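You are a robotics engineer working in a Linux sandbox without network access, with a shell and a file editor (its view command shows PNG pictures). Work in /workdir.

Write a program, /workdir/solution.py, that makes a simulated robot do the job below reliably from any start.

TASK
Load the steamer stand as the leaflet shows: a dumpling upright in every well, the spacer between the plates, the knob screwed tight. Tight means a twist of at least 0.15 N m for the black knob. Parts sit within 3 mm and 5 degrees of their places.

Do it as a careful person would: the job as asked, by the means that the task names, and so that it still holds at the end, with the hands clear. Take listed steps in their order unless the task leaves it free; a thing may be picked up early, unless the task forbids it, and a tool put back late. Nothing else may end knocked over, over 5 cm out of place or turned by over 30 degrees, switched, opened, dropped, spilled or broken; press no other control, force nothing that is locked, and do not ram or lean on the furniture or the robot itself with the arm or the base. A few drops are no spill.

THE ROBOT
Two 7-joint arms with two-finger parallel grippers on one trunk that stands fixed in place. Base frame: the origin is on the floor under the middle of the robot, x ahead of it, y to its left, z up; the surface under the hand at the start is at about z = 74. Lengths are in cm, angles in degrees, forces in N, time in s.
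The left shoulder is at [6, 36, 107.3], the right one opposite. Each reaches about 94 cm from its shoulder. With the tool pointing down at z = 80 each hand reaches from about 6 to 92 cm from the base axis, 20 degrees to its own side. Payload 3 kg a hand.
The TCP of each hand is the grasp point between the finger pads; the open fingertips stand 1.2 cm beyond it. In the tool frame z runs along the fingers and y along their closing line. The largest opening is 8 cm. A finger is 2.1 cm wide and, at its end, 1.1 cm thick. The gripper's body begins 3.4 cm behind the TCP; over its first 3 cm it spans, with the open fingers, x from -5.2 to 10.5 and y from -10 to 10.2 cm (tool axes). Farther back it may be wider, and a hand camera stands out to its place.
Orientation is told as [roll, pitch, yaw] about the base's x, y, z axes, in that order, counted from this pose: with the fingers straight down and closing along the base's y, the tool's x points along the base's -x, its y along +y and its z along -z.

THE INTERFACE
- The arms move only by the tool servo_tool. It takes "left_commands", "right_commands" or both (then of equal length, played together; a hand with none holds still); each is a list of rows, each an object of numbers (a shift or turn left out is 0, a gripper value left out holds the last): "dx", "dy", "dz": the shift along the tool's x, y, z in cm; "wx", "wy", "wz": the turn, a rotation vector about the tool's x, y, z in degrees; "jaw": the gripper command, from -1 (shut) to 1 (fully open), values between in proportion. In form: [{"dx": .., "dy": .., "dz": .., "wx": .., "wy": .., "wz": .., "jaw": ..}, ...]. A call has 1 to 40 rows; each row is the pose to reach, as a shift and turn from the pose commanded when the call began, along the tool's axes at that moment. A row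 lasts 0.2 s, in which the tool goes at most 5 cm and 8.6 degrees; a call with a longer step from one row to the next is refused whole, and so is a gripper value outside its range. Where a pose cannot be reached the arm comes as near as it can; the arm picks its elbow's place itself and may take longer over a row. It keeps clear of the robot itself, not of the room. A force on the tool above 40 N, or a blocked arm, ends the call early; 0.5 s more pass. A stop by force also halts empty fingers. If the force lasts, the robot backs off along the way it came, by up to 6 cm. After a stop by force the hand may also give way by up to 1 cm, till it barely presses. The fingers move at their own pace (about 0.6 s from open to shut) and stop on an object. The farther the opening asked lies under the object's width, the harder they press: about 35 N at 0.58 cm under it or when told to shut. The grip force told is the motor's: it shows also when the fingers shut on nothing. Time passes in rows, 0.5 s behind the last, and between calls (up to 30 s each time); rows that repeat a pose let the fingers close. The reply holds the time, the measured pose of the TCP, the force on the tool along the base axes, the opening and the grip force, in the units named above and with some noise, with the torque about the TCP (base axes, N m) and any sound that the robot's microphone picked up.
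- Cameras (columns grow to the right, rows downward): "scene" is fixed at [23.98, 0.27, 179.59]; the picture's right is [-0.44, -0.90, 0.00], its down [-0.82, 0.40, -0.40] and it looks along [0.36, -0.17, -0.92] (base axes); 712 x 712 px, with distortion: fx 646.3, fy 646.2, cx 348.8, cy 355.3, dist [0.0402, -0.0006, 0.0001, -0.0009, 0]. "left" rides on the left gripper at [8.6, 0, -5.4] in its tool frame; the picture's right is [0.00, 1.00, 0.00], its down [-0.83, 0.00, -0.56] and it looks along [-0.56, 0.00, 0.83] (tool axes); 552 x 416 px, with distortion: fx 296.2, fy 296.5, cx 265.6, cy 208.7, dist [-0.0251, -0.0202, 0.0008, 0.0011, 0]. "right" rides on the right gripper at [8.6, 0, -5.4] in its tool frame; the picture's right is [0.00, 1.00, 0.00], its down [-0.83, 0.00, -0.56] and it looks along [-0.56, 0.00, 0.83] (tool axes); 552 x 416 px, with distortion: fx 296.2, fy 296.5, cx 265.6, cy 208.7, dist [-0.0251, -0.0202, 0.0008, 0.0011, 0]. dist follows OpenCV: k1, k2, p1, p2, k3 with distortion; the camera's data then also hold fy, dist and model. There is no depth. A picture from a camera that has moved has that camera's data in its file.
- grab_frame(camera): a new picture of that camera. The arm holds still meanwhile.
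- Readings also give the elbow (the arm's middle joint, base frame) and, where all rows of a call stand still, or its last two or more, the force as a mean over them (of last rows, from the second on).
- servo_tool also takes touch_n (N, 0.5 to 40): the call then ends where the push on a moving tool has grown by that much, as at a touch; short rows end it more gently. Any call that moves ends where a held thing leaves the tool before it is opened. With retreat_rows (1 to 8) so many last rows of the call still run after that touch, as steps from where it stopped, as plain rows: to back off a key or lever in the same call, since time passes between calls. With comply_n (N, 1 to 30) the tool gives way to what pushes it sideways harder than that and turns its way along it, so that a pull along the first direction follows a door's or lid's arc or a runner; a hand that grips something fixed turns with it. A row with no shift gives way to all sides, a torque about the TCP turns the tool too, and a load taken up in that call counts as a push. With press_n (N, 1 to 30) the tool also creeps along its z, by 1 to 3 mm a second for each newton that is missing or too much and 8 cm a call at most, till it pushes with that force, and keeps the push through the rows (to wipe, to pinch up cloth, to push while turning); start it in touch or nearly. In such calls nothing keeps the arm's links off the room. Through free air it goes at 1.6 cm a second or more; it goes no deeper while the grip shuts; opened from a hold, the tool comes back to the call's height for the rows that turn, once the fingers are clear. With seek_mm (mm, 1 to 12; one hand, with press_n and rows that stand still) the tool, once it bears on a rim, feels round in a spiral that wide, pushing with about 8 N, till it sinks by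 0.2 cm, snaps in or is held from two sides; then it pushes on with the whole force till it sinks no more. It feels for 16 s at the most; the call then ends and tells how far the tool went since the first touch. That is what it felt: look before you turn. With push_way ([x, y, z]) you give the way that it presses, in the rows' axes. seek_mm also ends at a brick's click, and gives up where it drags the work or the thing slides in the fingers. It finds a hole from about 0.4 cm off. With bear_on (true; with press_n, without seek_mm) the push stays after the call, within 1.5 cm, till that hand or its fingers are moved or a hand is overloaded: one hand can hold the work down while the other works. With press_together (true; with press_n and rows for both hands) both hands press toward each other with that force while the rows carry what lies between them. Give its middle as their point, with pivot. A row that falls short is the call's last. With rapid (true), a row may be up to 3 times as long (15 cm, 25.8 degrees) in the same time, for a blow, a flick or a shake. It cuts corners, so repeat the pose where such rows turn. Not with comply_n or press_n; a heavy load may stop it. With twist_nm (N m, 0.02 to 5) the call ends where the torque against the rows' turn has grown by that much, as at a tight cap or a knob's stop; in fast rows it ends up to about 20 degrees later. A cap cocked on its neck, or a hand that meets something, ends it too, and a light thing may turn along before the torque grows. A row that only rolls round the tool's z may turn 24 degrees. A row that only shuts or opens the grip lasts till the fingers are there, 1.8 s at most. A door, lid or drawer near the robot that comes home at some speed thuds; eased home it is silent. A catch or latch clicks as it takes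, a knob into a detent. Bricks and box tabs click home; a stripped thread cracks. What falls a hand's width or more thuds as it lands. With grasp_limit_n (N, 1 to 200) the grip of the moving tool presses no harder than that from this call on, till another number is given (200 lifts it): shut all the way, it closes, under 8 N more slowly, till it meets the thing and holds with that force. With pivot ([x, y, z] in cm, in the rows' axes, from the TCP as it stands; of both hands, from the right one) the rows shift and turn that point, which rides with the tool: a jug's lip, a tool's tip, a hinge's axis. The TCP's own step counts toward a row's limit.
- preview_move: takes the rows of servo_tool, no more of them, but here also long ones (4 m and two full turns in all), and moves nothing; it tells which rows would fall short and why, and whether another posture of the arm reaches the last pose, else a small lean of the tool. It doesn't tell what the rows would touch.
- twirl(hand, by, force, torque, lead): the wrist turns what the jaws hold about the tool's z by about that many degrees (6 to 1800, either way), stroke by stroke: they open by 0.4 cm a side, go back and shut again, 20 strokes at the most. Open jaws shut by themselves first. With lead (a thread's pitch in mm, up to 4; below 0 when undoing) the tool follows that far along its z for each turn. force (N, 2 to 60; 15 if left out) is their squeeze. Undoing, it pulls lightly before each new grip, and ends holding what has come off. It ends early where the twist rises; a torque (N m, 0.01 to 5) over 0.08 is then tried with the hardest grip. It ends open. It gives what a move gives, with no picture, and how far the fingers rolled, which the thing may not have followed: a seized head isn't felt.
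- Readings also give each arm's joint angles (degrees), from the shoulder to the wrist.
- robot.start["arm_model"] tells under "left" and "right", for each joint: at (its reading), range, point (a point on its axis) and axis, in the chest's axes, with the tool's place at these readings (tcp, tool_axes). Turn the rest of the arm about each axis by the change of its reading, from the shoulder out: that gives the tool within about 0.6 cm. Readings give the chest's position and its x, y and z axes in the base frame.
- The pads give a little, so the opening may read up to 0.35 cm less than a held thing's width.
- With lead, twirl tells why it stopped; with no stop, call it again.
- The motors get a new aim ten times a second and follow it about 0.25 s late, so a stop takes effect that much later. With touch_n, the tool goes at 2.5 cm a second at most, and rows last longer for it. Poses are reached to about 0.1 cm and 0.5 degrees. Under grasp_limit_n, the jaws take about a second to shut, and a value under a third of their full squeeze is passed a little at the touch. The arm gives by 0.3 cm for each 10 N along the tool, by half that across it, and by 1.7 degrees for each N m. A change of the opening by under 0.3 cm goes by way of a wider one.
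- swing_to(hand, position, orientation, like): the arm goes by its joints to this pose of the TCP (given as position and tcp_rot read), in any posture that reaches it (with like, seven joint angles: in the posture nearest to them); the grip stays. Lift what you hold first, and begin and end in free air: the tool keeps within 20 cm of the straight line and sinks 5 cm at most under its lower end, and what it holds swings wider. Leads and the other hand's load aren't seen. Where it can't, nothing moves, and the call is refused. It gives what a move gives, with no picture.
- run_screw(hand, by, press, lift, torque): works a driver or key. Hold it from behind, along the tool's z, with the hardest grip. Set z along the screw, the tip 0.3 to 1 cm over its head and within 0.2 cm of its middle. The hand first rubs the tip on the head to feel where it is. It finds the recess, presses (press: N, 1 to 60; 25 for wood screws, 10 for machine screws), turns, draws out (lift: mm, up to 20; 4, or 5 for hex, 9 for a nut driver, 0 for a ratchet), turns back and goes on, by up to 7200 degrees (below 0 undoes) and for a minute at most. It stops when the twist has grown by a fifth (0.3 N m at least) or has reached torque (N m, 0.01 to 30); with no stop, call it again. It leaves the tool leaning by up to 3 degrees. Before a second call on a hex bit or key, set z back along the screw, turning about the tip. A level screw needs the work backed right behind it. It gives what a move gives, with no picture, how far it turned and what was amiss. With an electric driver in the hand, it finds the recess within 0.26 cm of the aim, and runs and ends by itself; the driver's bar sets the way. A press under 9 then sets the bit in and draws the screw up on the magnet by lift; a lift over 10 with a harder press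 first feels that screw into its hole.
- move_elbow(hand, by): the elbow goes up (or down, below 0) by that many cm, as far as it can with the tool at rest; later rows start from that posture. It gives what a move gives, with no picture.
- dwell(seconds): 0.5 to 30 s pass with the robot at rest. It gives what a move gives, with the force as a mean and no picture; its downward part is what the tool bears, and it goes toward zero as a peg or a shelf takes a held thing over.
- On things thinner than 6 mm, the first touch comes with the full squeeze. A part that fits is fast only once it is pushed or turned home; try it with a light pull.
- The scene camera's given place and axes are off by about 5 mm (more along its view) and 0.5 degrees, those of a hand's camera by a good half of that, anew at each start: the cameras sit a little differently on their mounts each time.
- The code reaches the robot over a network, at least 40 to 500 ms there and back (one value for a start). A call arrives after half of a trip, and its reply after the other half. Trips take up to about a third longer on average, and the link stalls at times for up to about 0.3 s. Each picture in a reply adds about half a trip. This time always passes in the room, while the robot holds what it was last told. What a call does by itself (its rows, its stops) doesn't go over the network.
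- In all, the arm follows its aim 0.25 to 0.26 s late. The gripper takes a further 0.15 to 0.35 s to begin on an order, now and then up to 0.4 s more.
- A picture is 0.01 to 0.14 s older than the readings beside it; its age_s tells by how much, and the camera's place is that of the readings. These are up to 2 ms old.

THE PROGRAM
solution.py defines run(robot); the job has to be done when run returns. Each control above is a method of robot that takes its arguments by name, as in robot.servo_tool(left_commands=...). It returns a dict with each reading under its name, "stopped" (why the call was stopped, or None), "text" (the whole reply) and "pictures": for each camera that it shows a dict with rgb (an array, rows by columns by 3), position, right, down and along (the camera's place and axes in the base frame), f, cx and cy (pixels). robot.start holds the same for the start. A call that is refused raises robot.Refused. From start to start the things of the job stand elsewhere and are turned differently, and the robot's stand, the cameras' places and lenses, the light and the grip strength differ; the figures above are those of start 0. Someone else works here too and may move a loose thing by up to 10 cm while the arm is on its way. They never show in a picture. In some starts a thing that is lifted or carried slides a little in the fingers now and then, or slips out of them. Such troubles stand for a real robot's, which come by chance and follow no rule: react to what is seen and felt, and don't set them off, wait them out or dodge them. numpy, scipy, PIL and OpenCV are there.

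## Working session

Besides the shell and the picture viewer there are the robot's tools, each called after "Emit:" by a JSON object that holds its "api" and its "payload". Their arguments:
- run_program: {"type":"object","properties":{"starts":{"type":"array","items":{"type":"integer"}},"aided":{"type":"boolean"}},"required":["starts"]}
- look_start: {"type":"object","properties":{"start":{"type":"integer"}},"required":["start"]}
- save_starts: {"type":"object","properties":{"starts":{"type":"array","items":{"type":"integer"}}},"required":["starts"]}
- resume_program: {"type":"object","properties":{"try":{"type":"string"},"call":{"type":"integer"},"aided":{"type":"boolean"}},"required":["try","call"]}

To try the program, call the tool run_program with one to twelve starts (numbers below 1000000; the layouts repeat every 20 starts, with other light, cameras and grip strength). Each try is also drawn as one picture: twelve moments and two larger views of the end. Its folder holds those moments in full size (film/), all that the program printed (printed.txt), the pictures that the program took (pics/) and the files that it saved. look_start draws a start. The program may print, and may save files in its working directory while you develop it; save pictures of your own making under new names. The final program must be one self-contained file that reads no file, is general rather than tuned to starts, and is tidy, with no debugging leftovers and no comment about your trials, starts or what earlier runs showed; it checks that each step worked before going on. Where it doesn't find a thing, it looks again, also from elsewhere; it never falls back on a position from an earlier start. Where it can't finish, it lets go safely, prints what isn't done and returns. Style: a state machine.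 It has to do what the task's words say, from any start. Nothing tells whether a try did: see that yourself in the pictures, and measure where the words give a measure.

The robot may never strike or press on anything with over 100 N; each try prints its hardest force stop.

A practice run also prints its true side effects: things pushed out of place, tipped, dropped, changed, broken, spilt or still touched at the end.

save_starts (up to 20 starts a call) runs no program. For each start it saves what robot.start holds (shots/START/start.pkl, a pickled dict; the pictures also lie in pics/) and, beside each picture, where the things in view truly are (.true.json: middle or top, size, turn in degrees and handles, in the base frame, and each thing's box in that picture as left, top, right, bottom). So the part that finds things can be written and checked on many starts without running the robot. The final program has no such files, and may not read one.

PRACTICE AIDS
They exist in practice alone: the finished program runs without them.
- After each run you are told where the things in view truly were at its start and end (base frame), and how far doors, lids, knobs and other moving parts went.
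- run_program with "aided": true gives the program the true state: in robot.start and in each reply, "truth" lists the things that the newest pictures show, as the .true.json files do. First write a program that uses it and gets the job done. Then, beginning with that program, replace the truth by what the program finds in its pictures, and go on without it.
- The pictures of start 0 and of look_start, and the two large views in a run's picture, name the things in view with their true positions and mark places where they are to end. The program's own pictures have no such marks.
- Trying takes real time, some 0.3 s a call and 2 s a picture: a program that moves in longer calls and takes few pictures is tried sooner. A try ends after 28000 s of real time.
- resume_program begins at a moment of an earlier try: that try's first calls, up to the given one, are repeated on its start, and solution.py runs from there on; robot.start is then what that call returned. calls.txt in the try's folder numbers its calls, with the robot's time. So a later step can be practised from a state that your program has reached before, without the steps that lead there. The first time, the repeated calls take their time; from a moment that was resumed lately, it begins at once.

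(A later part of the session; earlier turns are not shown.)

```bash
cd /workdir/src; cat p3_arm.py; cat harness.py build.sh x_drop.py
```

```text
# ---------------------------------------------------------------- the arms

class Arm:
    """One arm with its gripper and camera. Moves are counted from the measured pose."""

    def __init__(self, robot, readings, name):
        self.robot, self.readings, self.name = robot, readings, name
        self.side = 1 if name == 'left' else -1
        joint = robot.start['arm_model'][name]['point'][0]
        self.shoulder = np.array(readings['chest position']) + np.array(joint) @ np.array(readings['chest axes'])
        self.mount = np.zeros(6)
        self.wood = None
        self.load = None

    def read(self, key):
        return self.readings[f'{self.name}_{key}']

    @property
    def position(self):
        return np.array(self.read('position'))

    @property
    def axes(self):
        roll, tilt, yaw = self.read('tcp_rot')
        return attitude(yaw, tilt, roll)

    @property
    def tilt(self):
        return self.read('tcp_rot')[1]

    @property
    def yaw(self):
        """The yaw, counted on past half a turn as far as the wrist is wound."""
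        wound = self.outward(self.position) + self.side * self.read('joint angles')[6]
        return wound + wrap(self.read('tcp_rot')[2] - wound)

    @property
    def twisted(self):
        """Whether shoulder and upper arm are wound against each other, which costs reach."""
        return abs(self.read('joint angles')[2]) > 55

    def outward(self, place):
        return bearing(place[:3] - self.shoulder)

    def yaws(self, place):
        """The yaws that the wrist can take over a place, in rising order."""
        return np.sort(self.outward(place) + self.side * np.arange(-170, 101, 10))

    def stretch(self, position, axes):
        """How far the wrist is from the shoulder with the tool in this pose."""
        wrist = position - 20.7 * axes[:, 2] - self.shoulder
        along = wrist @ axes[:, 2]
        return np.hypot(along, np.sqrt(max(wrist @ wrist - along ** 2, 0)) - 8.8)

    def within_reach(self, position, axes, limit=STRETCH_LIMIT):
        while self.stretch(position, axes) > limit and span(position, self.shoulder) > 30:
            position = position - 0.2 * heading(self.outward(position))
        return position

    def servo(self, rows, **options):
        """Plays rows; tells whether they were stopped."""
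        reply = self.robot.servo_tool(**{f'{self.name}_commands': rows}, **options)
        self.readings.update(reply)
        if self.load and ('left the tool' in (reply['stopped'] or '') or self.read('finger_force') < 1.5
                          or self.read('opening') < self.load.width - 0.7):
            kind, self.load = self.load, None
            raise Setback(f'the {kind.name} slipped out of the fingers')
        return bool(reply['stopped'])

    def follow(self, path, **options):
        position, axes = self.position, self.axes
        steps = [np.r_[(goal - position) @ axes, Rotation.from_matrix(axes.T @ turn).as_rotvec(degrees=True)]
                 for goal, turn in path]
        return self.servo([dict(zip(('dx', 'dy', 'dz', 'wx', 'wy', 'wz'), map(float, step))) for step in steps],
                          **options)

    def go(self, position, yaw=None, tilt=None, step=4.0, **options):
        """Moves through free air, on a line that is drawn in toward the shoulder where it is out of reach."""
        start, start_turn = self.position, np.array([self.yaw, self.tilt])
        turn = np.array([self.yaw if yaw is None else yaw, self.tilt if tilt is None else tilt]) - start_turn
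        count = int(max(1, np.ceil(np.linalg.norm(position - start) / step), np.ceil(np.linalg.norm(turn) / 7)))
        path = []
        for share in np.minimum(np.arange(1, count + 3) / count, 1):
            axes = attitude(*start_turn + share * turn)
            path.append((self.within_reach(start + share * (position - start), axes, STRETCH_LIMIT + 0.5), axes))
        for part in np.array_split(np.arange(len(path)), np.ceil(len(path) / 22)):
            if self.follow([path[k] for k in part], **options) or np.linalg.norm(self.position - path[part[-1]][0]) > 2:
                raise Setback(f'the {self.name} hand did not get through: {self.readings["stopped"]}')

    def untwist(self):
        with suppress(self.robot.Refused):
            self.readings.update(self.robot.swing_to(
                hand=self.name, position=self.read('position'), orientation=self.read('tcp_rot'),
                like=NEUTRAL_POSTURE + [self.read('joint angles')[6]]))

    def settle(self, goal, offset=(0, 0, 0), tolerance=0.06):
        """Brings a point of the tool frame to a goal nearby, closer than one move does."""
        for _ in range(4):
            error = goal - self.position - self.axes @ offset
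            if np.hypot(*error[:2]) < tolerance and abs(error[2]) < 0.15:
                return
            count = int(np.ceil(np.linalg.norm(error) / 0.5))
            self.follow([(self.position + 0.85 * error * min(k / count, 1), self.axes) for k in range(1, count + 2)],
                        touch_n=8)
        if np.linalg.norm(goal - self.position - self.axes @ offset) > 0.4:
            raise Setback(f'the {self.name} hand does not come to its place')

    def slide(self, rise, step, **options):
        """Moves straight up or down; tells whether it was stopped on the way."""
        count = int(np.clip(np.ceil(abs(rise) / step), 1, 40))
        return self.follow([(self.position + UP * rise * k / count, self.axes) for k in range(1, count + 1)], **options)

    def seek(self):
        """Presses down lightly and feels round until the load drops in."""
        self.servo([{}] * 3, press_n=3, seek_mm=6, push_way=(-UP @ self.axes).tolist())

    def roll(self, angle, pace=22, wait=0, **options):
        """Turns about the tool's axis, clockwise from above, after some still rows; tells whether it was stopped."""
        count = int(max(1, np.ceil(abs(angle) / pace)))
        shares = np.clip(np.arange(1 - wait, count + 3) / count, 0, 1)
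        return self.servo([{'wz': float(angle * share)} for share in shares], **options)

    def open(self, width):
        self.load = None
        if abs(self.read('opening') - width) > 0.2:
            self.servo([{'jaw': width / 4 - 1}])

    def grip(self, kind):
        self.servo([{'jaw': -1}], grasp_limit_n=kind.squeeze)
        if abs(self.read('opening') - kind.width) > 0.45:
            self.open(kind.gape)
            raise Setback(f'the fingers did not close on the {kind.name}')
        self.load = kind

    def look(self):
        picture = self.robot.grab_frame(camera=self.name)['pictures'][self.name]
        return View(picture, self.mount, self.wood, self.read('opening'), self.load not in (None, PLATE))


def hand_boxes(opening):
    """Fingers, palm, marker, camera bracket and wrist as boxes in the tool frame: lower and upper corners."""
    gap = opening / 2
    boxes = np.array([[-1.05, gap, -1.0, 1.05, gap + 1.3, 1.2], [-1.05, -gap - 1.3, -1.0, 1.05, -gap, 1.2],
                      [-1.3, gap, -3.4, 1.3, gap + 3, -1.0], [-1.3, -gap - 3, -3.4, 1.3, -gap, -1.0],
                      [-3.2, -10.2, -11, 3.2, 10.2, -3.37], [-5.2, -2, -11, -3, 2, -4.5],
                      [3, -2.2, -11, 4.4, 2.2, -5.9], [3, -0.7, -11, 10.5, 0.7, -7],
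                      [7.5, -1.4, -11, 10.5, 1.4, -3.4], [-5.5, -5.5, -30, 5.5, 5.5, -9.5]])
    return boxes[:, :3], boxes[:, 3:]


def strain(arm, position, yaw, tilt, opening, obstacles):
    """How awkward a pose of the hand is; infinite where it is out of reach or touches an obstacle."""
    axes = attitude(yaw, tilt)
    stretch = max(arm.stretch(position, axes), arm.stretch(position + 6 * UP, axes))
    lower, upper = hand_boxes(opening)
    near = obstacles[np.linalg.norm(obstacles[:, :3] - position, axis=1) < 36]
    middles = ((near[:, :3] - position) @ axes)[:, None]
    gaps = np.linalg.norm(np.maximum(np.maximum(lower - middles, middles - upper), 0), axis=2) - near[:, 3:]
    gap = gaps.min(initial=3.0)
    lean = -axes[:, 2] * FLAT
    inward, across = max(-lean @ heading(arm.outward(position)), 0), max(-arm.side * lean[1], 0)
    if stretch > STRETCH_LIMIT or gap < 0.25 or inward > 0.38:
        return np.inf
    wound = abs(arm.side * (yaw - arm.outward(position)) + 20)
    return max(1 / gap - 0.7, 0) + 0.2 * max(stretch - 66, 0) + 0.3 * (wound / 140) ** 2 + 0.6 * (inward + across)


# ======== practice harness (not part of the final program)
import pickle, traceback, sys
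np.set_printoptions(precision=2, suppress=True, linewidth=200)
_run = run
_LOG = None; _T = [0.0]; _TRUTH = [None]; _SHOTS = []
MAX_SETBACKS = 8
def _log(*a): print('%6.1f' % _T[0], *a, file=_LOG, flush=True)
def _near(name, p):
    ts = [t for t in _TRUTH[0] or [] if t['name'].endswith(name) and 'centre' in t]
    if not ts: return None
    return min(ts, key=lambda t: np.linalg.norm(np.r_[t['centre'][:2], t['foot_top_z'][0]] - p[:3]))
def _caller():
    return '/'.join(f.name for f in traceback.extract_stack() if f.filename == __file__ or 'solution' in f.filename if not f.name.startswith(('_', '<', 'run', 'servo', 'follow')))
class _Proxy:
    def __init__(s, robot): s.r = robot; s.start = robot.start; s.Refused = robot.Refused; s.job = None
    def __getattr__(s, name):
        def _call(**kw):
            rep = getattr(s.r, name)(**kw)
            if 't' in rep: _T[0] = rep['t']
            if rep.get('truth') is not None: _TRUTH[0] = rep['truth']
            if name == 'grab_frame':
                c = kw['camera']; arm = getattr(s.job, c, None)
                _SHOTS.append((_caller(), c, dict(rep, t=_T[0], mount=arm.mount.copy() if arm else None, wood=arm.wood if arm else None, load=arm.load.name if arm and arm.load else None, state={k: v for k, v in s.job.left.readings.items() if k not in ('pictures', 'arm_model', 'truth')})))
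                _log('PIC', len(_SHOTS) - 1, c, _caller())
            else:
                h = 'left' if 'left_commands' in kw or kw.get('hand') == 'left' or name == 'dwell' else 'right'
                extra = [x[:110] for x in rep['text'].split('\n') if not x.startswith(('t:', 'left_', 'right_', 'chest', 'left joints', 'right joints', 'stops so'))]
                arm = getattr(s.job, h); held = ''
                if arm.load and 'position' in str(rep.keys()):
                    p = np.array(rep[h + '_position']); t = _near(arm.load.name, p - [0, 0, 2.5])
                    r = rep[h + '_tcp_rot']
                    if t: held = 'HELD %s tilt %s yaw %.0f' % ((np.array(t['centre']) - p) @ attitude(r[2], r[1], r[0]), t['tilt'], wrap(t['yaw'] - r[2]))
                if any(w in _caller() for w in ('screw','tighten','check_knob')):
                    k, st = (_near(n, np.array(rep[h + '_position'])) for n in ('knob', 'stand'))
                    if k and st: held += ' REL %.0f stand %.0f z %.1f' % (wrap(k['yaw'] - st['yaw']), st['yaw'], k['foot_top_z'][0])
                _log(h[0], _caller(), rep[h + '_position'], rep[h + '_tcp_rot'], 'F', rep[h + '_contact_force'], 'Tz', rep[h + '_torque'][2], 'op', rep[h + '_opening'], 'ff', rep[h + '_finger_force'], 'J', np.int32(rep[h + '_joint angles']), 'E%.0f' % rep[h + '_elbow'][2], held, extra or '')
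            return rep
        return _call
_measure = measure
def measure(view, kind, pose, *a, **k):
    out, score = _measure(view, kind, pose, *a, **k)
    t = _near(kind.name, out); s = ''
    if t: s = 'ERR %s yaw %.1f tilt %s' % (out[:3] - np.r_[t['centre'][:2], t['foot_top_z'][0]], wrap(out[3] - t['yaw'] - 90, 120) if kind is PLATE else 0, t['tilt'])
    _log('   MEAS', _caller().split('/')[-2], kind.name, out, 'score %.2f' % score, 'from guess %.2f' % span(out, pose), s)
    return out, score
_init = Job.__init__
def _jobinit(self, robot): _init(self, robot); robot.job = self; _hook(self)
Job.__init__ = _jobinit
def _hook(job): pass
_sinit = Setback.__init__
def _setback(self, *a): _sinit(self, *a); _log('SETBACK', *a, _caller())
Setback.__init__ = _setback
_tp = toppled_pose
def toppled_pose(views, place):
    out = _tp(views, place); t = _near('dumpling', place)
    _log('   TOPPLED?', out, len(views), 'truth tilt', t and t['tilt'])
    return out
_fit = fit
def fit(views, *a, **k):
    out = _fit(views, *a, **k)
    if len(views) > 3: _log('   CAL', out[0], out[1], out[2], (_near('stand', out[0]) or {}).get('centre'))
    return out
def run(robot):
    global _LOG
    _LOG = open('log.txt', 'w'); proxy = _Proxy(robot)
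    try: _run(proxy)
    except Exception: traceback.print_exc(file=_LOG); print(traceback.format_exc()[-700:])
    finally:
        j = proxy.job
        _log('TRUTH', [(t['name'].split()[-1], t['centre'], t['yaw'], t['tilt']) for t in _TRUTH[0] or [] if 'tilt' in t])
        _log('END', j.stand, j.level, j.tiers, j.filled); _LOG.close(); pickle.dump(_SHOTS, open('shots.pkl', 'wb'))
#!/bin/bash
# usage: build.sh [final | extra harness files...]
cd /workdir/src
cat p1_model.py p2_vision.py p3_arm.py p4_job.py > sol.py
if [ "$1" = final ]; then cp sol.py ../solution.py; else cat sol.py harness.py "$@" > ../solution.py; fi
python -m pyflakes sol.py 2>/dev/null; python -c "import sol"

# experiment: how things land
def _truth(job, arm, name, near):
    arm.look()
    ts=[t for t in _TRUTH[0] if t['name'].endswith(name)]
    return min(ts,key=lambda t:span(t['centre'],near)) if ts else None
def _drops(job):
    rng=np.random.default_rng(int(abs(job.stand[0]*100)))
    for kind in (KNOB, SPACER):
        part=job.on_board(kind)[0]; arm=job.use(job.arm_for(part)); pos=part.pose[:3].copy()
        home=job.stand+([2,27,0] if kind is KNOB else [12,-12,0])
        for n in range(7):
            try:
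                yaw=arm.outward(pos)+rng.uniform(-40,40)
                arm.open(5.2); job.travel(arm,pos,yaw,0)
                t=_truth(job,arm,kind.name,pos)
                if not t:
                    arm.go(pos*FLAT+UP*115,0,0); t=_truth(job,arm,kind.name,pos)
                    _log('LANDED far',kind.name,t)
                    if not t: break
                    pos=np.array(t['centre']); continue
                c=np.array(t['centre']); _log('LANDED',kind.name,t,'from',pos)
                if c[2]<70: break
                pos=c
                job.travel(arm,pos,yaw,0); arm.look()
                p=c*FLAT+UP*(job.level+1.2+0.4)
                arm.go(p+5*UP); arm.look(); arm.go(p,step=1,touch_n=5); arm.look()
                arm.servo([{'jaw':-1}],grasp_limit_n=kind.squeeze); _log('   width',arm.read('opening'))
                job.rise(arm); _log('   after rise',arm.read('opening'))
                job.travel(arm,home,yaw,rng.uniform(-15,15) if n else 0); _log('   after carry',arm.read('opening'))
                if arm.read('opening')>1: pos=home
                arm.open(5.2); arm.servo([{}]*10)
            except Setback as e:
                job.rise(arm)
        job.park(arm)
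def _hook(job):
    job.dumplings=lambda: _drops(job)
    job.dumplings.__name__='drops'
```

```bash
cd /workdir/src; sed -n 1,420p p4_job.py
```

```text
# ---------------------------------------------------------------- the job

SURVEY_STATIONS = ((0, 26), (12, 26), (-10, 26), (4, 19), (4, 36))  # ahead of the middle, to the hand's side
# Yaw from the outward direction, tilt, and the stand's place ahead of and beside the hand.
CALIBRATION_VIEWS = ((0, 0, 0, 0), (-80, 0, 4, -8), (-80, 22, -5, 8), (0, -10, 12, 0), (80, 22, -5, -8), (80, 0, 4, 8))
ON_ROD = (1, 1, 0.1, 0, 1, 1)
LOOSELY_ON_ROD = (1, 1, 1, 0, 3, 3)
ALONG_ROD = (0.1, 0.1, 1, 0, 0, 0)


@dataclass(eq=False)
class Part:
    kind: Kind
    pose: np.ndarray
    views: list = field(default_factory=list)  # taken on the way down to it

    def body(self):
        return self.kind.body + np.r_[self.pose[:3], 0]


class Job:
    """The state machine: each state is a method that checks its own outcome and returns the next state."""

    def __init__(self, robot):
        readings = dict(robot.start)
        self.left, self.right = self.arms = Arm(robot, readings, 'left'), Arm(robot, readings, 'right')
        self.level = TABLE_GUESS
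        self.stand = None     # its place on the board
        self.tiers = []       # the yaws of the plates on it
        self.filled = set()   # (tier, well) of the dumplings in it
        self.spacer_on = self.knob_on = self.tight = False
        self.goes = 0         # at tightening
        self.loose = []       # the parts that are still on the board
        self.toppled = None   # a dumpling that was found lying
        self.scenery = None   # spheres on the outline of whatever else stands on the table
        self.board = None     # the outline round the parts as they were found
        self.origin = None    # where the carried part can be put back
        self.offset = None    # of the carried part's underside, in the tool frame
        self.turn = None      # of the carried part, from the hand's yaw
        self.tilt = None      # of the hand when the carried part is upright
        self.setbacks = 0
        self.interrupted = None

    # ------------------------------------------------------------ what is where

    def top(self):
        """The uppermost of stand and plates."""
        if not self.tiers:
            return Part(STAND, upright(self.stand))
        return Part(PLATE, upright(self.stand + UP * TIER_SEATS[len(self.tiers) - 1], self.tiers[-1]))

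    def well(self, tier, well):
        return self.stand + WELL_CIRCLE * heading(self.tiers[tier] + 120 * well) + UP * (TIER_SEATS[tier] + WELL_FLOOR)

    def wanted(self):
        return {PLATE: 2 - len(self.tiers), KNOB: 1 - self.knob_on, SPACER: 1 - self.spacer_on,
                DUMPLING: 6 - len(self.filled)}

    def on_board(self, kind):
        return [part for part in self.loose if part.kind is kind]

    def obstacles(self, place):
        """Spheres for all that the hand must keep clear of while it works on a part at this place."""
        parts = self.loose + [Part(DUMPLING, self.well(*well)) for well in self.filled]
        if span(place, self.stand) > 1.2:
            parts += [Part(STAND, self.stand)] + [Part(SPACER, self.stand + UP * SPACER_SEAT)] * self.spacer_on
            parts += [Part(KNOB, self.stand + UP * KNOB_SEAT)] * self.knob_on
        bodies = [part.body() for part in parts if np.linalg.norm(part.pose[:3] - place[:3]) > 1.2]
        for seat in TIER_SEATS[:len(self.tiers)]:
            plate = Part(PLATE, self.stand + UP * seat)
            if np.linalg.norm(plate.pose - place[:3]) > 1.2:
                on_plate = span(place, self.stand) < PLATE.radius and abs(place[2] - plate.pose[2]) < 1.5
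                bodies.append(plate.body()[-1:] if on_plate else plate.body())
        return np.vstack(bodies + [self.scenery])

    def free_spots(self, part, room, arms, reach):
        """Places on the board within reach of these arms that have room round them, the nearest to the part first."""
        others = [other for other in self.loose + [self.top()] if span(other.pose, part.pose) > 1.2]
        cells = grid(part.pose, 30, 40)[::2, ::2].reshape(-1, 2)
        for x, y in cells[np.argsort(np.linalg.norm(cells - part.pose[:2], axis=1))]:
            if (cv2.pointPolygonTest(self.board, (x, y), True) > min(part.kind.radius, STAND.radius)
                    and all(span((x, y), arm.shoulder) < reach for arm in arms)
                    and all(span((x, y), other.pose) > other.kind.radius + room for other in others)):
                yield np.array([x, y, self.level])

    # ------------------------------------------------------------ looking

    def look_over_table(self):
        """Finds the stand and the parts still to be loaded, from as many places as that takes."""
        middle = 55 if self.stand is None else self.stand[0] - 3
        cells, views = grid((middle + 12, 0), 42, 68), []
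        for ahead, aside in SURVEY_STATIONS:
            for arm in self.arms:
                arm.open(8)
                arm.go(np.array([middle + ahead, arm.side * aside, self.level + 38]), 0, 10)
                views.append(arm.look())
                if arm.wood is None:
                    arm.wood = views[-1].wood = views[-1].wood_tone(cells, self.level)
            complete = self.take_stock(views, cells)
            if complete and (self.scenery is not None or len(views) > 2):
                break
        for arm in self.arms:
            self.park(arm)
        if self.stand is None:
            raise Setback('the stand is not in view')
        if self.scenery is None:
            self.map_scenery(views, cells)

    def take_stock(self, views, cells):
        """Takes the best spots of each kind for the parts; tells whether all are there."""
        def spots(kind, height):
            found = [spot for view in views for spot in view.spots(kind, cells, height)]
            return [place for score, place in sorted(found, key=lambda spot: -spot[0]) if score > 0.6]

        top = self.top() if self.tiers else Part(STAND, UP * self.level)
        places = [place for place in spots(top.kind, top.pose[2]) if not self.tiers or span(place, self.stand) < 12]
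        if places:
            self.stand = places[0] * FLAT + UP * self.level
        elif self.stand is None:
            return False
        self.loose = []
        for kind, count in self.wanted().items():
            for place in spots(kind, self.level) if count else ():
                apart = all(span(place, part.pose) > kind.radius + part.kind.radius - 1
                            for part in self.loose + [self.top()])
                if apart and len(self.on_board(kind)) < count:
                    self.loose.append(Part(kind, upright(place)))
        return bool(places) and len(self.loose) == sum(self.wanted().values())

    def map_scenery(self, views, cells):
        """Whatever stands on the table besides the parts counts as a tall obstacle."""
        masks = [view.colours(cells, self.level) for view in views]
        seen, ground, blue = (np.any([mask[name] for mask in masks], axis=0) for name in ('seen', 'ground', 'blue'))
        table = cv2.fillConvexPoly(np.zeros(ground.shape, np.uint8), cv2.convexHull(cv2.findNonZero(np.uint8(ground))), 1)
        other = ring_mean(seen & ~ground & (blue | (table > 0)), 0, 1.25) > 0.95
        parts = self.loose + [self.top()]
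        for part in parts:
            other &= np.linalg.norm(cells - part.pose[:2], axis=2) > part.kind.radius + 2
        outlines = cv2.findContours(np.uint8(other), cv2.RETR_EXTERNAL, cv2.CHAIN_APPROX_NONE)[0]
        self.scenery = np.array([[*cells[row, column], self.level + height, 2.2]
                                 for outline in outlines if len(outline) > 40
                                 for column, row in outline[::8, 0] for height in range(1, 27, 3)]).reshape(-1, 4)
        rims = np.vstack([solid((part.kind.radius, 0), at=part.pose[:3]) for part in parts])
        self.board = cv2.convexHull(np.float32(rims[:, :2]))

    def sight(self, arm, part):
        """Measures a part on the board that was only spotted from afar."""
        view, kind = arm.look(), part.kind
        spots = view.spots(kind, grid(part.pose, kind.radius + 5, kind.radius + 5), self.level)
        for place in [place for _, place in spots if span(place, part.pose) < 2.5]:
            pose, score = measure(view, kind, upright(place))
            if score > 0.45:
                part.pose, part.views = pose, [view]
                return
        raise Setback(f'the {kind.name} is not where it was')

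    def sight_stack(self, view):
        """Measures the stand's place and its top plate's yaw; returns how far it is from where it was thought to be."""
        top = self.top()
        slack = ON_ROD if self.tiers else ON_BOARD
        pose, score = measure(view, top.kind, top.pose, slack)
        if score < 0.6:
            for _, place in view.spots(top.kind, grid(top.pose, 20, 20), top.pose[2])[:1]:
                pose, score = measure(view, top.kind, upright(place, top.pose[3]), slack)
        if score < 0.6 or span(pose, top.pose) > 12:
            raise Setback('the stand is not where it was')
        self.stand = pose[:3] * FLAT + UP * self.level
        if self.tiers:
            self.tiers[-1] += wrap(pose[3] - self.tiers[-1], 120)
        return span(pose, top.pose)

    def view_stack(self, arm):
        """Looks down on the stand, from another side after each setback, until it is at rest; returns that view."""
        self.use(arm)
        for _ in range(5):
            yaw = arm.yaw if span(arm.position, self.stand) < 7 else arm.outward(self.stand) + wrap(45 * self.setbacks, 135)
            self.travel(arm, self.stand + heading(yaw), yaw, 10, extra=3 * len(self.tiers))
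            view = arm.look()
            if self.sight_stack(view) < 0.2:
                return view
        raise Setback('the stand does not come to rest')

    def sits_on_rod(self, view, kind, seat):
        pose, score = measure(view, kind, upright(self.stand + UP * seat), ALONG_ROD)
        return bool(score > 0.68 and abs(pose[2] - self.level - seat) < 0.5)

    def watch_stand(self, watcher, before=None):
        """The stand's pose as the other hand sees it, which must be where it was before."""
        top = self.top()
        pose, score = measure(watcher.look(), top.kind, top.pose)
        if score < 0.4 or span(pose, top.pose) > 0.6 or (before is not None and span(pose, before) > 0.15):
            raise Setback('the stand has moved')
        return pose

    def plate_in_hand(self, arm, offset, turn):
        """Measures the carried plate, given about how it is held; returns its offset and turn in the tool frame."""
        angles = Rotation.from_matrix(arm.axes @ turn).as_euler('zyx', degrees=True)
        pose, score = measure(arm.look(), PLATE, np.r_[arm.position + arm.axes @ offset, angles], LOOSELY_ON_ROD)
        if score < 0.5:
            raise Setback('the plate has slid in the fingers')
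        return (pose[:3] - arm.position) @ arm.axes, arm.axes.T @ turn_of(pose).as_matrix()

    # ------------------------------------------------------------ moving

    def rise(self, arm):
        if arm.position[2] < self.level + TRAVEL - 1:
            arm.go(arm.position * FLAT + UP * (self.level + TRAVEL), step=2.5)

    def travel(self, arm, place, yaw, tilt, extra=0.0):
        """Goes over a place, high enough to carry anything over the stand."""
        self.rise(arm)
        place = place[:3] * FLAT + UP * self.level
        arm.go(place + UP * (TRAVEL + extra), yaw, tilt, step=3 if arm.load else 4)
        if arm.twisted and not arm.load:
            arm.go(place + UP * PARKED)
            arm.untwist()
            arm.go(place + UP * (TRAVEL + extra), yaw, tilt)

    def park(self, arm):
        place = arm.shoulder * FLAT + [53, arm.side * 15, self.level + PARKED]
        if np.linalg.norm(arm.position - place) > 2:
            self.rise(arm)
            arm.go(place, 0, 0)
        if arm.twisted:
            arm.untwist()

    def other(self, arm):
        return self.right if arm is self.left else self.left

    def use(self, arm):
        """Takes the other arm out of this one's way."""
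        self.park(self.other(arm))
        return arm

    def arm_for(self, part):
        return self.left if part.pose[1] > self.stand[1] else self.right

    def grip_point(self, kind, place, yaw, tilt):
        return place[:3] + UP * kind.grip_height(tilt) + heading(yaw) * 0.2 * (tilt == ROD_TILT)

    def strains(self, arm, kind, place, tilt, yaws):
        obstacles = self.obstacles(place)
        return np.array([strain(arm, self.grip_point(kind, place, yaw, tilt), yaw, tilt, kind.gape, obstacles)
                         for yaw in yaws])

    def plan(self, arm, part, goal, tilts):
        """The yaw to take a part with and a tilt that also serves at the goal, or None. The goal may name a yaw."""
        best, least = None, np.inf
        here, there = arm.yaws(part.pose), arm.yaws(goal)
        turns = there - here[:, None]
        detours = abs(turns) / 1000
        if len(goal) > 3:
            detours[abs(wrap(part.pose[3] + turns - goal[3], 120)) > 5] = np.inf
        for rank, tilt in enumerate(tilts):
            total = self.strains(arm, part.kind, part.pose, tilt, here) + 0.08 * rank
            total += (self.strains(arm, part.kind, goal, tilt, there) + detours).min(axis=1)
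            if total.min() < least:
                best, least = (here[total.argmin()], tilt), total.min()
        return best

    def best_yaw(self, arm, goal, yaws=None):
        """The yaw to put the carried part down with."""
        yaws = arm.yaws(goal) if yaws is None else yaws
        if len(goal) > 3:
            yaws = yaws[abs(wrap(yaws + self.turn - goal[3], 120)) < 6.5]
        total = self.strains(arm, arm.load, goal, self.tilt, yaws) + abs(yaws - arm.yaw) / 1000
        if not np.isfinite(total).any():
            raise Setback(f'the hand has no room to put the {arm.load.name} in its place')
        return yaws[total.argmin()]

    def aim(self, goal, yaw):
        """Where the TCP is when the carried part stands at the goal."""
        return goal[:3] - attitude(yaw, self.tilt) @ self.offset

    def load_place(self, arm):
        return arm.position + arm.axes @ self.offset

    def load_height(self, arm):
        return self.load_place(arm)[2] - self.level

    # ------------------------------------------------------------ handling

    def grasp(self, arm, part, yaw, tilt):
        """Closes the fingers on a measured part, looking twice on the way down that it stays put."""
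        kind = part.kind
        slack = ON_ROD if kind is PLATE and span(part.pose, self.stand) < 1 else ON_BOARD
        arm.open(kind.gape)
        if span(arm.position, part.pose) > 2 or abs(arm.tilt - tilt) + abs(arm.yaw - yaw) > 5:
            self.travel(arm, part.pose, yaw, tilt)
        arm.go(self.grip_point(kind, part.pose, yaw, tilt) + 5 * UP, yaw, tilt, step=2.5)
        hover = arm.look()
        pose, score = measure(hover, kind, part.pose, slack)
        if score < 0.35 or span(pose, part.pose) > 0.4:
            raise Setback(f'the {kind.name} has moved')
        point = self.grip_point(kind, pose, yaw, tilt)
        arm.go(point, yaw, tilt, step=1, touch_n=5)
        arm.settle(point, tolerance=0.1)
        close = arm.look()
        again, score = measure(close, kind, pose, slack)
        if score < 0.3 or span(again, pose) > 0.5:
            raise Setback(f'the {kind.name} is not between the fingers')
        lying = toppled_pose(part.views + [hover, close], pose) if kind is DUMPLING else None
        if lying is not None:
            self.toppled = Part(TOPPLED, lying)
            raise Setback('the dumpling lies on its side')
        arm.grip(kind)
        part.pose, self.origin, self.turn, self.tilt = pose, pose[:3], pose[3] - arm.yaw, tilt
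        self.offset = (pose[:3] - arm.position) @ arm.axes * [1, 0, 1]
        self.loose = [other for other in self.loose if span(other.pose, pose) > 1.2]

    def grasp_in_place(self, arm, part, tilts):
        grip = self.plan(arm, part, part.pose[:3], tilts)
        if not grip:
            raise Setback(f'the hand cannot get at the {part.kind.name}')
        self.grasp(arm, part, *grip)

    def take(self, arm, part, goal, tilts):
        """Measures a part on the board and grasps it so that it can go to the goal; tells whether there is a way."""
        grip = self.plan(arm, part, goal[:3], tilts)
        if grip:
            self.use(arm).open(part.kind.gape)
            self.travel(arm, part.pose, grip[0], min(grip[1], 15))
            self.sight(arm, part)
            grip = self.plan(arm, part, goal, tilts)
        if grip:
            self.grasp(arm, part, *grip)
        return bool(grip)

    def fetch(self, kind, goal, tilts):
        """Takes the handiest part of this kind and returns the arm. Where none is handy, one is first moved."""
        parts = sorted(self.on_board(kind),
                       key=lambda part: span(part.pose, self.arm_for(part).shoulder if kind is PLATE else self.stand))
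        for part in parts:
            if self.take(self.arm_for(part), part, goal, tilts):
                return self.arm_for(part)
        part = first(parts, f'no {kind.name} is in view')
        arm = self.arm_for(part)
        spot = first(self.free_spots(part, max(kind.radius + 2, 7), [arm], 66), f'no place is free for the {kind.name}')
        self.shift(arm, part, upright(spot, part.pose[3] + 40) if kind is PLATE else spot)
        raise Setback(f'the {kind.name} had to be brought to a better place first')

    def shift(self, arm, part, spot):
        """Moves a part to another place on the board."""
        if not self.take(arm, part, spot, part.kind.tilts):
            raise Setback(f'the hand cannot get at the {part.kind.name}')
        self.set_down(arm, spot)

    def set_down(self, arm, spot):
        if arm.load is STAND:
            arm.slide(0.7 if span(spot, self.origin) < 6 else 4.5, 0.7)
            arm.go(self.aim(spot, arm.yaw) * FLAT + UP * arm.position[2], step=1)
            self.stand = spot
        else:
            yaw = self.best_yaw(arm, spot)
            self.travel(arm, self.aim(spot, yaw), yaw, self.tilt)
            arm.go(self.aim(spot, yaw) + 3 * UP, step=2, touch_n=6)
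        self.lower_and_let_go(arm, spot[2])

    def lower_and_let_go(self, arm, height):
        arm.slide(height - self.load_place(arm)[2] - 0.8, 0.2, touch_n=2)
        self.let_go(arm)

    def let_go(self, arm):
        arm.open(arm.load.gape)
        self.rise(arm)

    def carry_to(self, arm, goal_of, yaws=None):
        """Carries a small part over its goal, looking until the stand is found at rest."""
        for _ in range(5):
            yaw = self.best_yaw(arm, goal_of(), yaws)
            self.travel(arm, self.aim(goal_of(), yaw), yaw, self.tilt)
            if self.sight_stack(arm.look()) < 0.5:
                return
        raise Setback('the stand does not come to rest')

    def touch_stud(self, arm, depth):
        """Lowers the carried part over the stud until it is this deep or meets something."""
        arm.settle(self.stand + UP * (STUD_TOP + 1.1), self.offset)
        arm.slide(-1.1 - depth, 0.15, touch_n=3)

    def thread(self, arm, seat):
        """Brings the carried part's bore over the rod, feeling round if it meets the stud's end."""
        self.touch_stud(arm, 1.8)
        if self.load_height(arm) > STUD_TOP - 1.2:
            arm.seek()
        if self.load_height(arm) > STUD_TOP - 1.2:
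            raise Setback(f'the {arm.load.name} does not go onto the rod')
        self.origin = self.stand + UP * seat

    def over_well(self, kind, well):
        """Where a dumpling is let go: as deep in its well as the fingers get."""
        return self.well(*well) + UP * (IN_WELL.fingertips - kind.fingertips)

    def seat_dumpling(self, arm, well):
        goal = self.over_well(arm.load, well)
        if self.load_place(arm)[2] > goal[2] + 3:
            arm.go(self.aim(goal, arm.yaw) + 2.2 * UP, step=2, touch_n=4)
        arm.settle(goal + 0.8 * UP, self.offset)
        if arm.slide(goal[2] - self.load_place(arm)[2], 0.15, touch_n=1.2):
            arm.slide(0.1, 0.1)
        self.filled.add(well)
        self.let_go(arm)

    def stand_up(self):
        """Takes a toppled dumpling across its axis and sets it down with the hand leaning the other way."""
        part, self.toppled = self.toppled, None
        arm = self.use(self.arm_for(part))
        yaws = arm.yaws(part.pose)
        grips = [(yaws[0] + (part.pose[3] + turn - yaws[0]) % 360, *tilts) for turn, *tilts in RIGHTING_GRIPS]
        yaw, tilt, other_tilt = first(
            (grip for grip in grips if grip[0] <= yaws[-1] and self.strains(arm, TOPPLED, part.pose, grip[1], grip[:1]) < 4),
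            'the hand cannot get at the toppled dumpling')
        self.grasp(arm, part, yaw, tilt)
        spot = first((spot for spot in self.free_spots(part, 5, [arm], 70)
                      if self.strains(arm, TOPPLED, spot, other_tilt, arm.yaws(spot)).min() < 1),
                     'no place is free for the toppled dumpling')
        self.origin, self.tilt = spot, other_tilt
        self.set_down(arm, spot)
```

```bash
cd /workdir/src; sed -n '421,$p' p4_job.py
```

```text
    def mount_plate(self, tilts, wells_toward):
        """Puts a plate on the rod with a well toward a direction. The other hand watches the stand meanwhile."""
        seat = TIER_SEATS[len(self.tiers)]
        goal = upright(self.stand + UP * seat, wells_toward)
        arm = self.fetch(PLATE, goal, tilts)
        turn = arm.axes.T @ turn_of(upright(self.origin, arm.yaw + self.turn)).as_matrix()
        taken, turn = self.plate_in_hand(arm, self.offset, turn)
        yaw = self.best_yaw(arm, goal)
        self.rise(arm)

        watcher = self.other(arm)
        watcher.go(self.stand + 28 * heading(100 * watcher.side) + 22 * UP, -80 * watcher.side, -15)
        watched = self.watch_stand(watcher)
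        self.travel(arm, self.aim(self.stand, yaw), yaw, self.tilt)
        now, turn = self.plate_in_hand(arm, taken, turn)
        self.offset = self.offset + now - taken
        axes = arm.axes @ turn
        self.tilt = arm.tilt - np.degrees(np.arcsin(axes[:, 2] @ heading(yaw)))
        yaw = arm.yaw - wrap(bearing(axes[:, 0]) - wells_toward, 120)
        arm.go(self.aim(self.stand + UP * (STUD_TOP + 1.3), yaw), yaw, self.tilt)
        self.watch_stand(watcher, watched)

        self.thread(arm, seat)
        self.tiers.append(wells_toward)
        arm.slide(seat + 0.9 - self.load_height(arm), 0.4, touch_n=6)
        self.lower_and_let_go(arm, self.level + seat)
        self.park(watcher)

    def check_top_plate(self):
        view = self.view_stack(self.left)
        pose, _ = measure(view, PLATE, self.top().pose, LOOSELY_ON_ROD)
        if abs(pose[2] - self.top().pose[2]) > 0.5:
            raise Setback('the plate is not on its seat')

    def grip_knob(self):
        """Grips the knob on the stud with the wrist wound back; returns the arm."""
        arm = self.use(self.left)
        yaw = arm.yaws(self.stand)[-1]
        arm.open(KNOB.gape)
        if span(arm.position, self.stand) < 1.5 and abs(arm.tilt) < 3:
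            arm.slide(self.level + KNOB_GRIP + 1.5 - arm.position[2], 1)
            arm.roll(arm.yaw - yaw)
        else:
            self.travel(arm, self.stand, yaw, 0)
        if self.sight_stack(arm.look()) > 1:
            raise Setback('the stand has moved')
        arm.go(self.stand + UP * KNOB_GRIP, yaw, 0, step=1, touch_n=5)
        arm.settle(self.stand + UP * KNOB_GRIP, tolerance=0.1)
        arm.grip(KNOB)
        arm.load = None
        return arm

    def clear_hands(self):
        """Puts back what is held and takes both hands away."""
        for arm in sorted(self.arms, key=lambda arm: arm.load is not None):
            if arm.load is STAND or (arm.load and span(self.load_place(arm), self.origin) < 1):
                self.lower_and_let_go(arm, self.origin[2])
            elif arm.load:
                self.set_down(arm, self.origin)
            elif arm.position[2] < self.level + TRAVEL - 1 and arm.read('opening') < 5:
                arm.open(max(arm.read('opening') + 1, 4))
            self.park(arm)

    # ------------------------------------------------------------ the states

    def begin(self):
        for arm in self.arms:
            self.park(arm)
        self.look_over_table()
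        return self.calibrate

    def calibrate(self):
        """Finds how each hand's camera sits on its mount, and the board's height, from views of the stand."""
        levels = []
        for arm in (self.right, self.left):
            self.use(arm).open(8)
            views = []
            for turn, tilt, ahead, aside in CALIBRATION_VIEWS:
                yaw = arm.outward(self.stand) + turn
                self.travel(arm, self.stand - ahead * heading(yaw) - aside * heading(yaw + 90), yaw, tilt, extra=1)
                arm.slide(0, 1)
                views.append(arm.look())
                places = [place for _, place in views[-1].spots(STAND, grid(self.stand, 10, 10), self.level)]
                if not places or span(places[0], self.stand) > 2.5:
                    raise Setback('the stand has moved')
            pose, mount, score = fit(views, STAND.shape, upright(self.stand), (2, 2, 2, 0, 0, 0),
                                     (24, 12, 6, 3, 2, 2), MOUNT_SLACK)
            if score < 0.8:
                raise Setback('the views of the stand do not agree')
            levels.append(pose[2])
            arm.mount, self.stand = mount, pose[:3]
        self.level = self.stand[2] = np.mean(levels)
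        for part in self.loose:
            part.pose[2] = self.level
        return self.make_room

    def make_room(self):
        """Moves the stand a little where it is too far for one hand or too close to another part."""
        far = max(span(self.stand, arm.shoulder) for arm in self.arms) > 76.5
        crowded = any(span(part.pose, self.stand) < PLATE.radius + part.kind.radius + (1 if part.kind is PLATE else 3)
                      for part in self.loose)
        if far or crowded:
            spot = first(self.free_spots(self.top(), PLATE.radius + 3.5, self.arms, 75.5), 'no place is free for the stand')
            self.shift(min(self.arms, key=lambda arm: span(arm.shoulder, self.stand)), self.top(), spot)
        return self.lower_plate

    def lower_plate(self):
        if not self.tiers:
            self.view_stack(self.left)
            self.mount_plate((ROD_TILT,), self.right.outward(self.stand) + 60)
        self.check_top_plate()
        return self.dumplings

    def dumplings(self):
        """Puts one more dumpling into the top plate."""
        if self.toppled:
            self.stand_up()
            self.look_over_table()
        tier = len(self.tiers) - 1
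        for well in [(tier, k) for k in range(3) if (tier, k) not in self.filled][:1]:
            arm = self.fetch(DUMPLING, self.over_well(DUMPLING, well), DUMPLING.tilts)
            self.carry_to(arm, lambda: self.over_well(DUMPLING, well))
            self.seat_dumpling(arm, well)
        return self.check_wells

    def check_wells(self):
        """Sets right a dumpling that is off the middle of its well."""
        arm, tier = self.right, len(self.tiers) - 1
        view = self.view_stack(arm)
        for well in [well for well in self.filled if well[0] == tier]:
            pose, score = measure(view, IN_WELL, upright(self.well(*well)), doubt=0.6)
            if score < 0.35:
                raise Setback('a dumpling does not stand in its well')
            if span(pose, self.well(*well)) > 0.25:
                self.grasp_in_place(arm, Part(IN_WELL, pose), DUMPLING.tilts)
                arm.slide(0.8, 0.4)
                self.seat_dumpling(arm, well)
                return self.check_wells
        if len(self.filled) < 3 * len(self.tiers):
            return self.dumplings
        return self.finish if self.tight else self.knob if tier else self.spacer

    def spacer(self):
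        self.spacer_on = self.sits_on_rod(self.view_stack(self.right), SPACER, SPACER_SEAT)
        if self.spacer_on:
            return self.upper_plate
        arm = self.fetch(SPACER, self.stand + UP * SPACER_RELEASE, SPACER.tilts)
        self.carry_to(arm, lambda: self.stand + UP * SPACER_RELEASE)
        self.thread(arm, SPACER_RELEASE + 0.8)
        arm.slide(SPACER_RELEASE - self.load_height(arm), 0.4, touch_n=4)
        self.let_go(arm)
        return self.spacer

    def upper_plate(self):
        if len(self.tiers) < 2:
            self.view_stack(self.left)
            self.mount_plate(PLATE.tilts[:4], self.tiers[0] + STAGGER)
        self.check_top_plate()
        return self.stagger

    def stagger(self):
        """Turns the upper plate until its wells stand between those of the lower one."""
        error = wrap(self.tiers[1] - self.tiers[0] - STAGGER, 120)
        if abs(error) < 2:
            return self.dumplings
        arm = self.use(self.left)
        self.grasp_in_place(arm, self.top(), (0, -8))
        arm.slide(0.3, 0.3)
        arm.go(arm.position, arm.yaw - error)
        self.lower_and_let_go(arm, self.origin[2])
        return self.upper_plate

    def knob(self):
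        """Sets the knob on the stud and turns it until its thread holds against a light pull."""
        arm = self.fetch(KNOB, self.stand + UP * STUD_TOP, (0,))
        self.carry_to(arm, lambda: self.stand + UP * STUD_TOP, arm.yaws(self.stand)[-1:])
        self.touch_stud(arm, 1.0)
        arm.roll(STROKE, press_n=3)
        if not arm.slide(1.0, 0.1, touch_n=5):
            raise Setback('the thread of the knob has not caught')
        self.knob_on = True
        arm.open(KNOB.gape)
        return self.screw

    def screw(self):
        """One stroke on the knob, which ends early where the knob meets its seat."""
        arm = self.grip_knob()
        seated = arm.roll(STROKE, wait=1, press_n=4, twist_nm=SEATED_NM)
        arm.open(KNOB.gape)
        return self.tighten if seated else self.screw

    def tighten(self):
        """Turns slowly until the torque is reached, pressing down so that the stand does not turn along."""
        arm = self.grip_knob()
        press = min(0.5 * arm.read('finger_force'), 15)
        torque = TIGHT_NM[min(self.goes, len(TIGHT_NM) - 1)]
        self.goes += 1
        if arm.roll(40, pace=2, wait=5, press_n=press, twist_nm=torque) and 'torque grew' in arm.readings['stopped']:
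            arm.roll(4, pace=2, press_n=press)
            self.tight = True
        arm.open(KNOB.gape)
        return self.check_knob if self.tight else self.screw

    def check_knob(self):
        if not self.sits_on_rod(self.view_stack(self.left), KNOB, KNOB_SEAT):
            raise Setback('the knob is not on its seat')
        return self.check_wells

    def finish(self):
        self.clear_hands()
        print('The steamer stand is loaded and its knob is tight.')

    def recover(self):
        self.clear_hands()
        self.look_over_table()
        return self.interrupted

    def give_up(self):
        for _ in range(3):
            with suppress(Setback, self.left.robot.Refused):
                self.clear_hands()
        missing = [f'{kind.name} ({count})' for kind, count in self.wanted().items() if count]
        print(f'Not done. Still to be loaded: {", ".join(missing) or "nothing"}.',
              'The last check failed.' if self.tight else 'The knob is not tight.')

    def after_setback(self, state, trouble):
        print(f'{state.__name__}: {trouble}')
        self.setbacks += 1
        if state != self.recover:
            self.interrupted = state
        return self.recover if self.setbacks <= MAX_SETBACKS else self.give_up


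def run(robot):
    job = Job(robot)
    state = job.begin
    for _ in range(MAX_STEPS):
        try:
            state = state()
        except (Setback, robot.Refused) as trouble:
            state = job.after_setback(state, trouble)
        if state is None:
            return
    job.give_up()
```

```bash
cd /workdir/src; sed -i 's/^MAX_SETBACKS = 8/MAX_SETBACKS = 12/' harness.py; ./build.sh; ls /workdir; cat /workdir/dev/lg
```

```text
dev
pics
runs
shots
solution.py
src
src_023
start0
#!/bin/bash
# lg RUN T0 T1 [width] : compact log
sed -e 's/lower_plate\/mount_plate/LP/; s/upper_plate\/mount_plate/UP/; s/fetch\/take\///; s/dumplings\//d\//; s/stopped in row \([0-9]*\) ([a-z]* hand)/STOP\1/; s/the force on the tool changed by as much as was asked; the commanded pose.*/touch/; s/the torque grew by the amount asked.*/torque/; s/, /,/g; s/  */ /g' /workdir/runs/$1/log.txt | { [ -n "$J" ] && cat || sed -e 's/ J \[[^]]*\] E[0-9]*//'; } | awk -v a=$2 -v b=$3 '$1>=a && $1<=b' | cut -c1-${4:-200}
```

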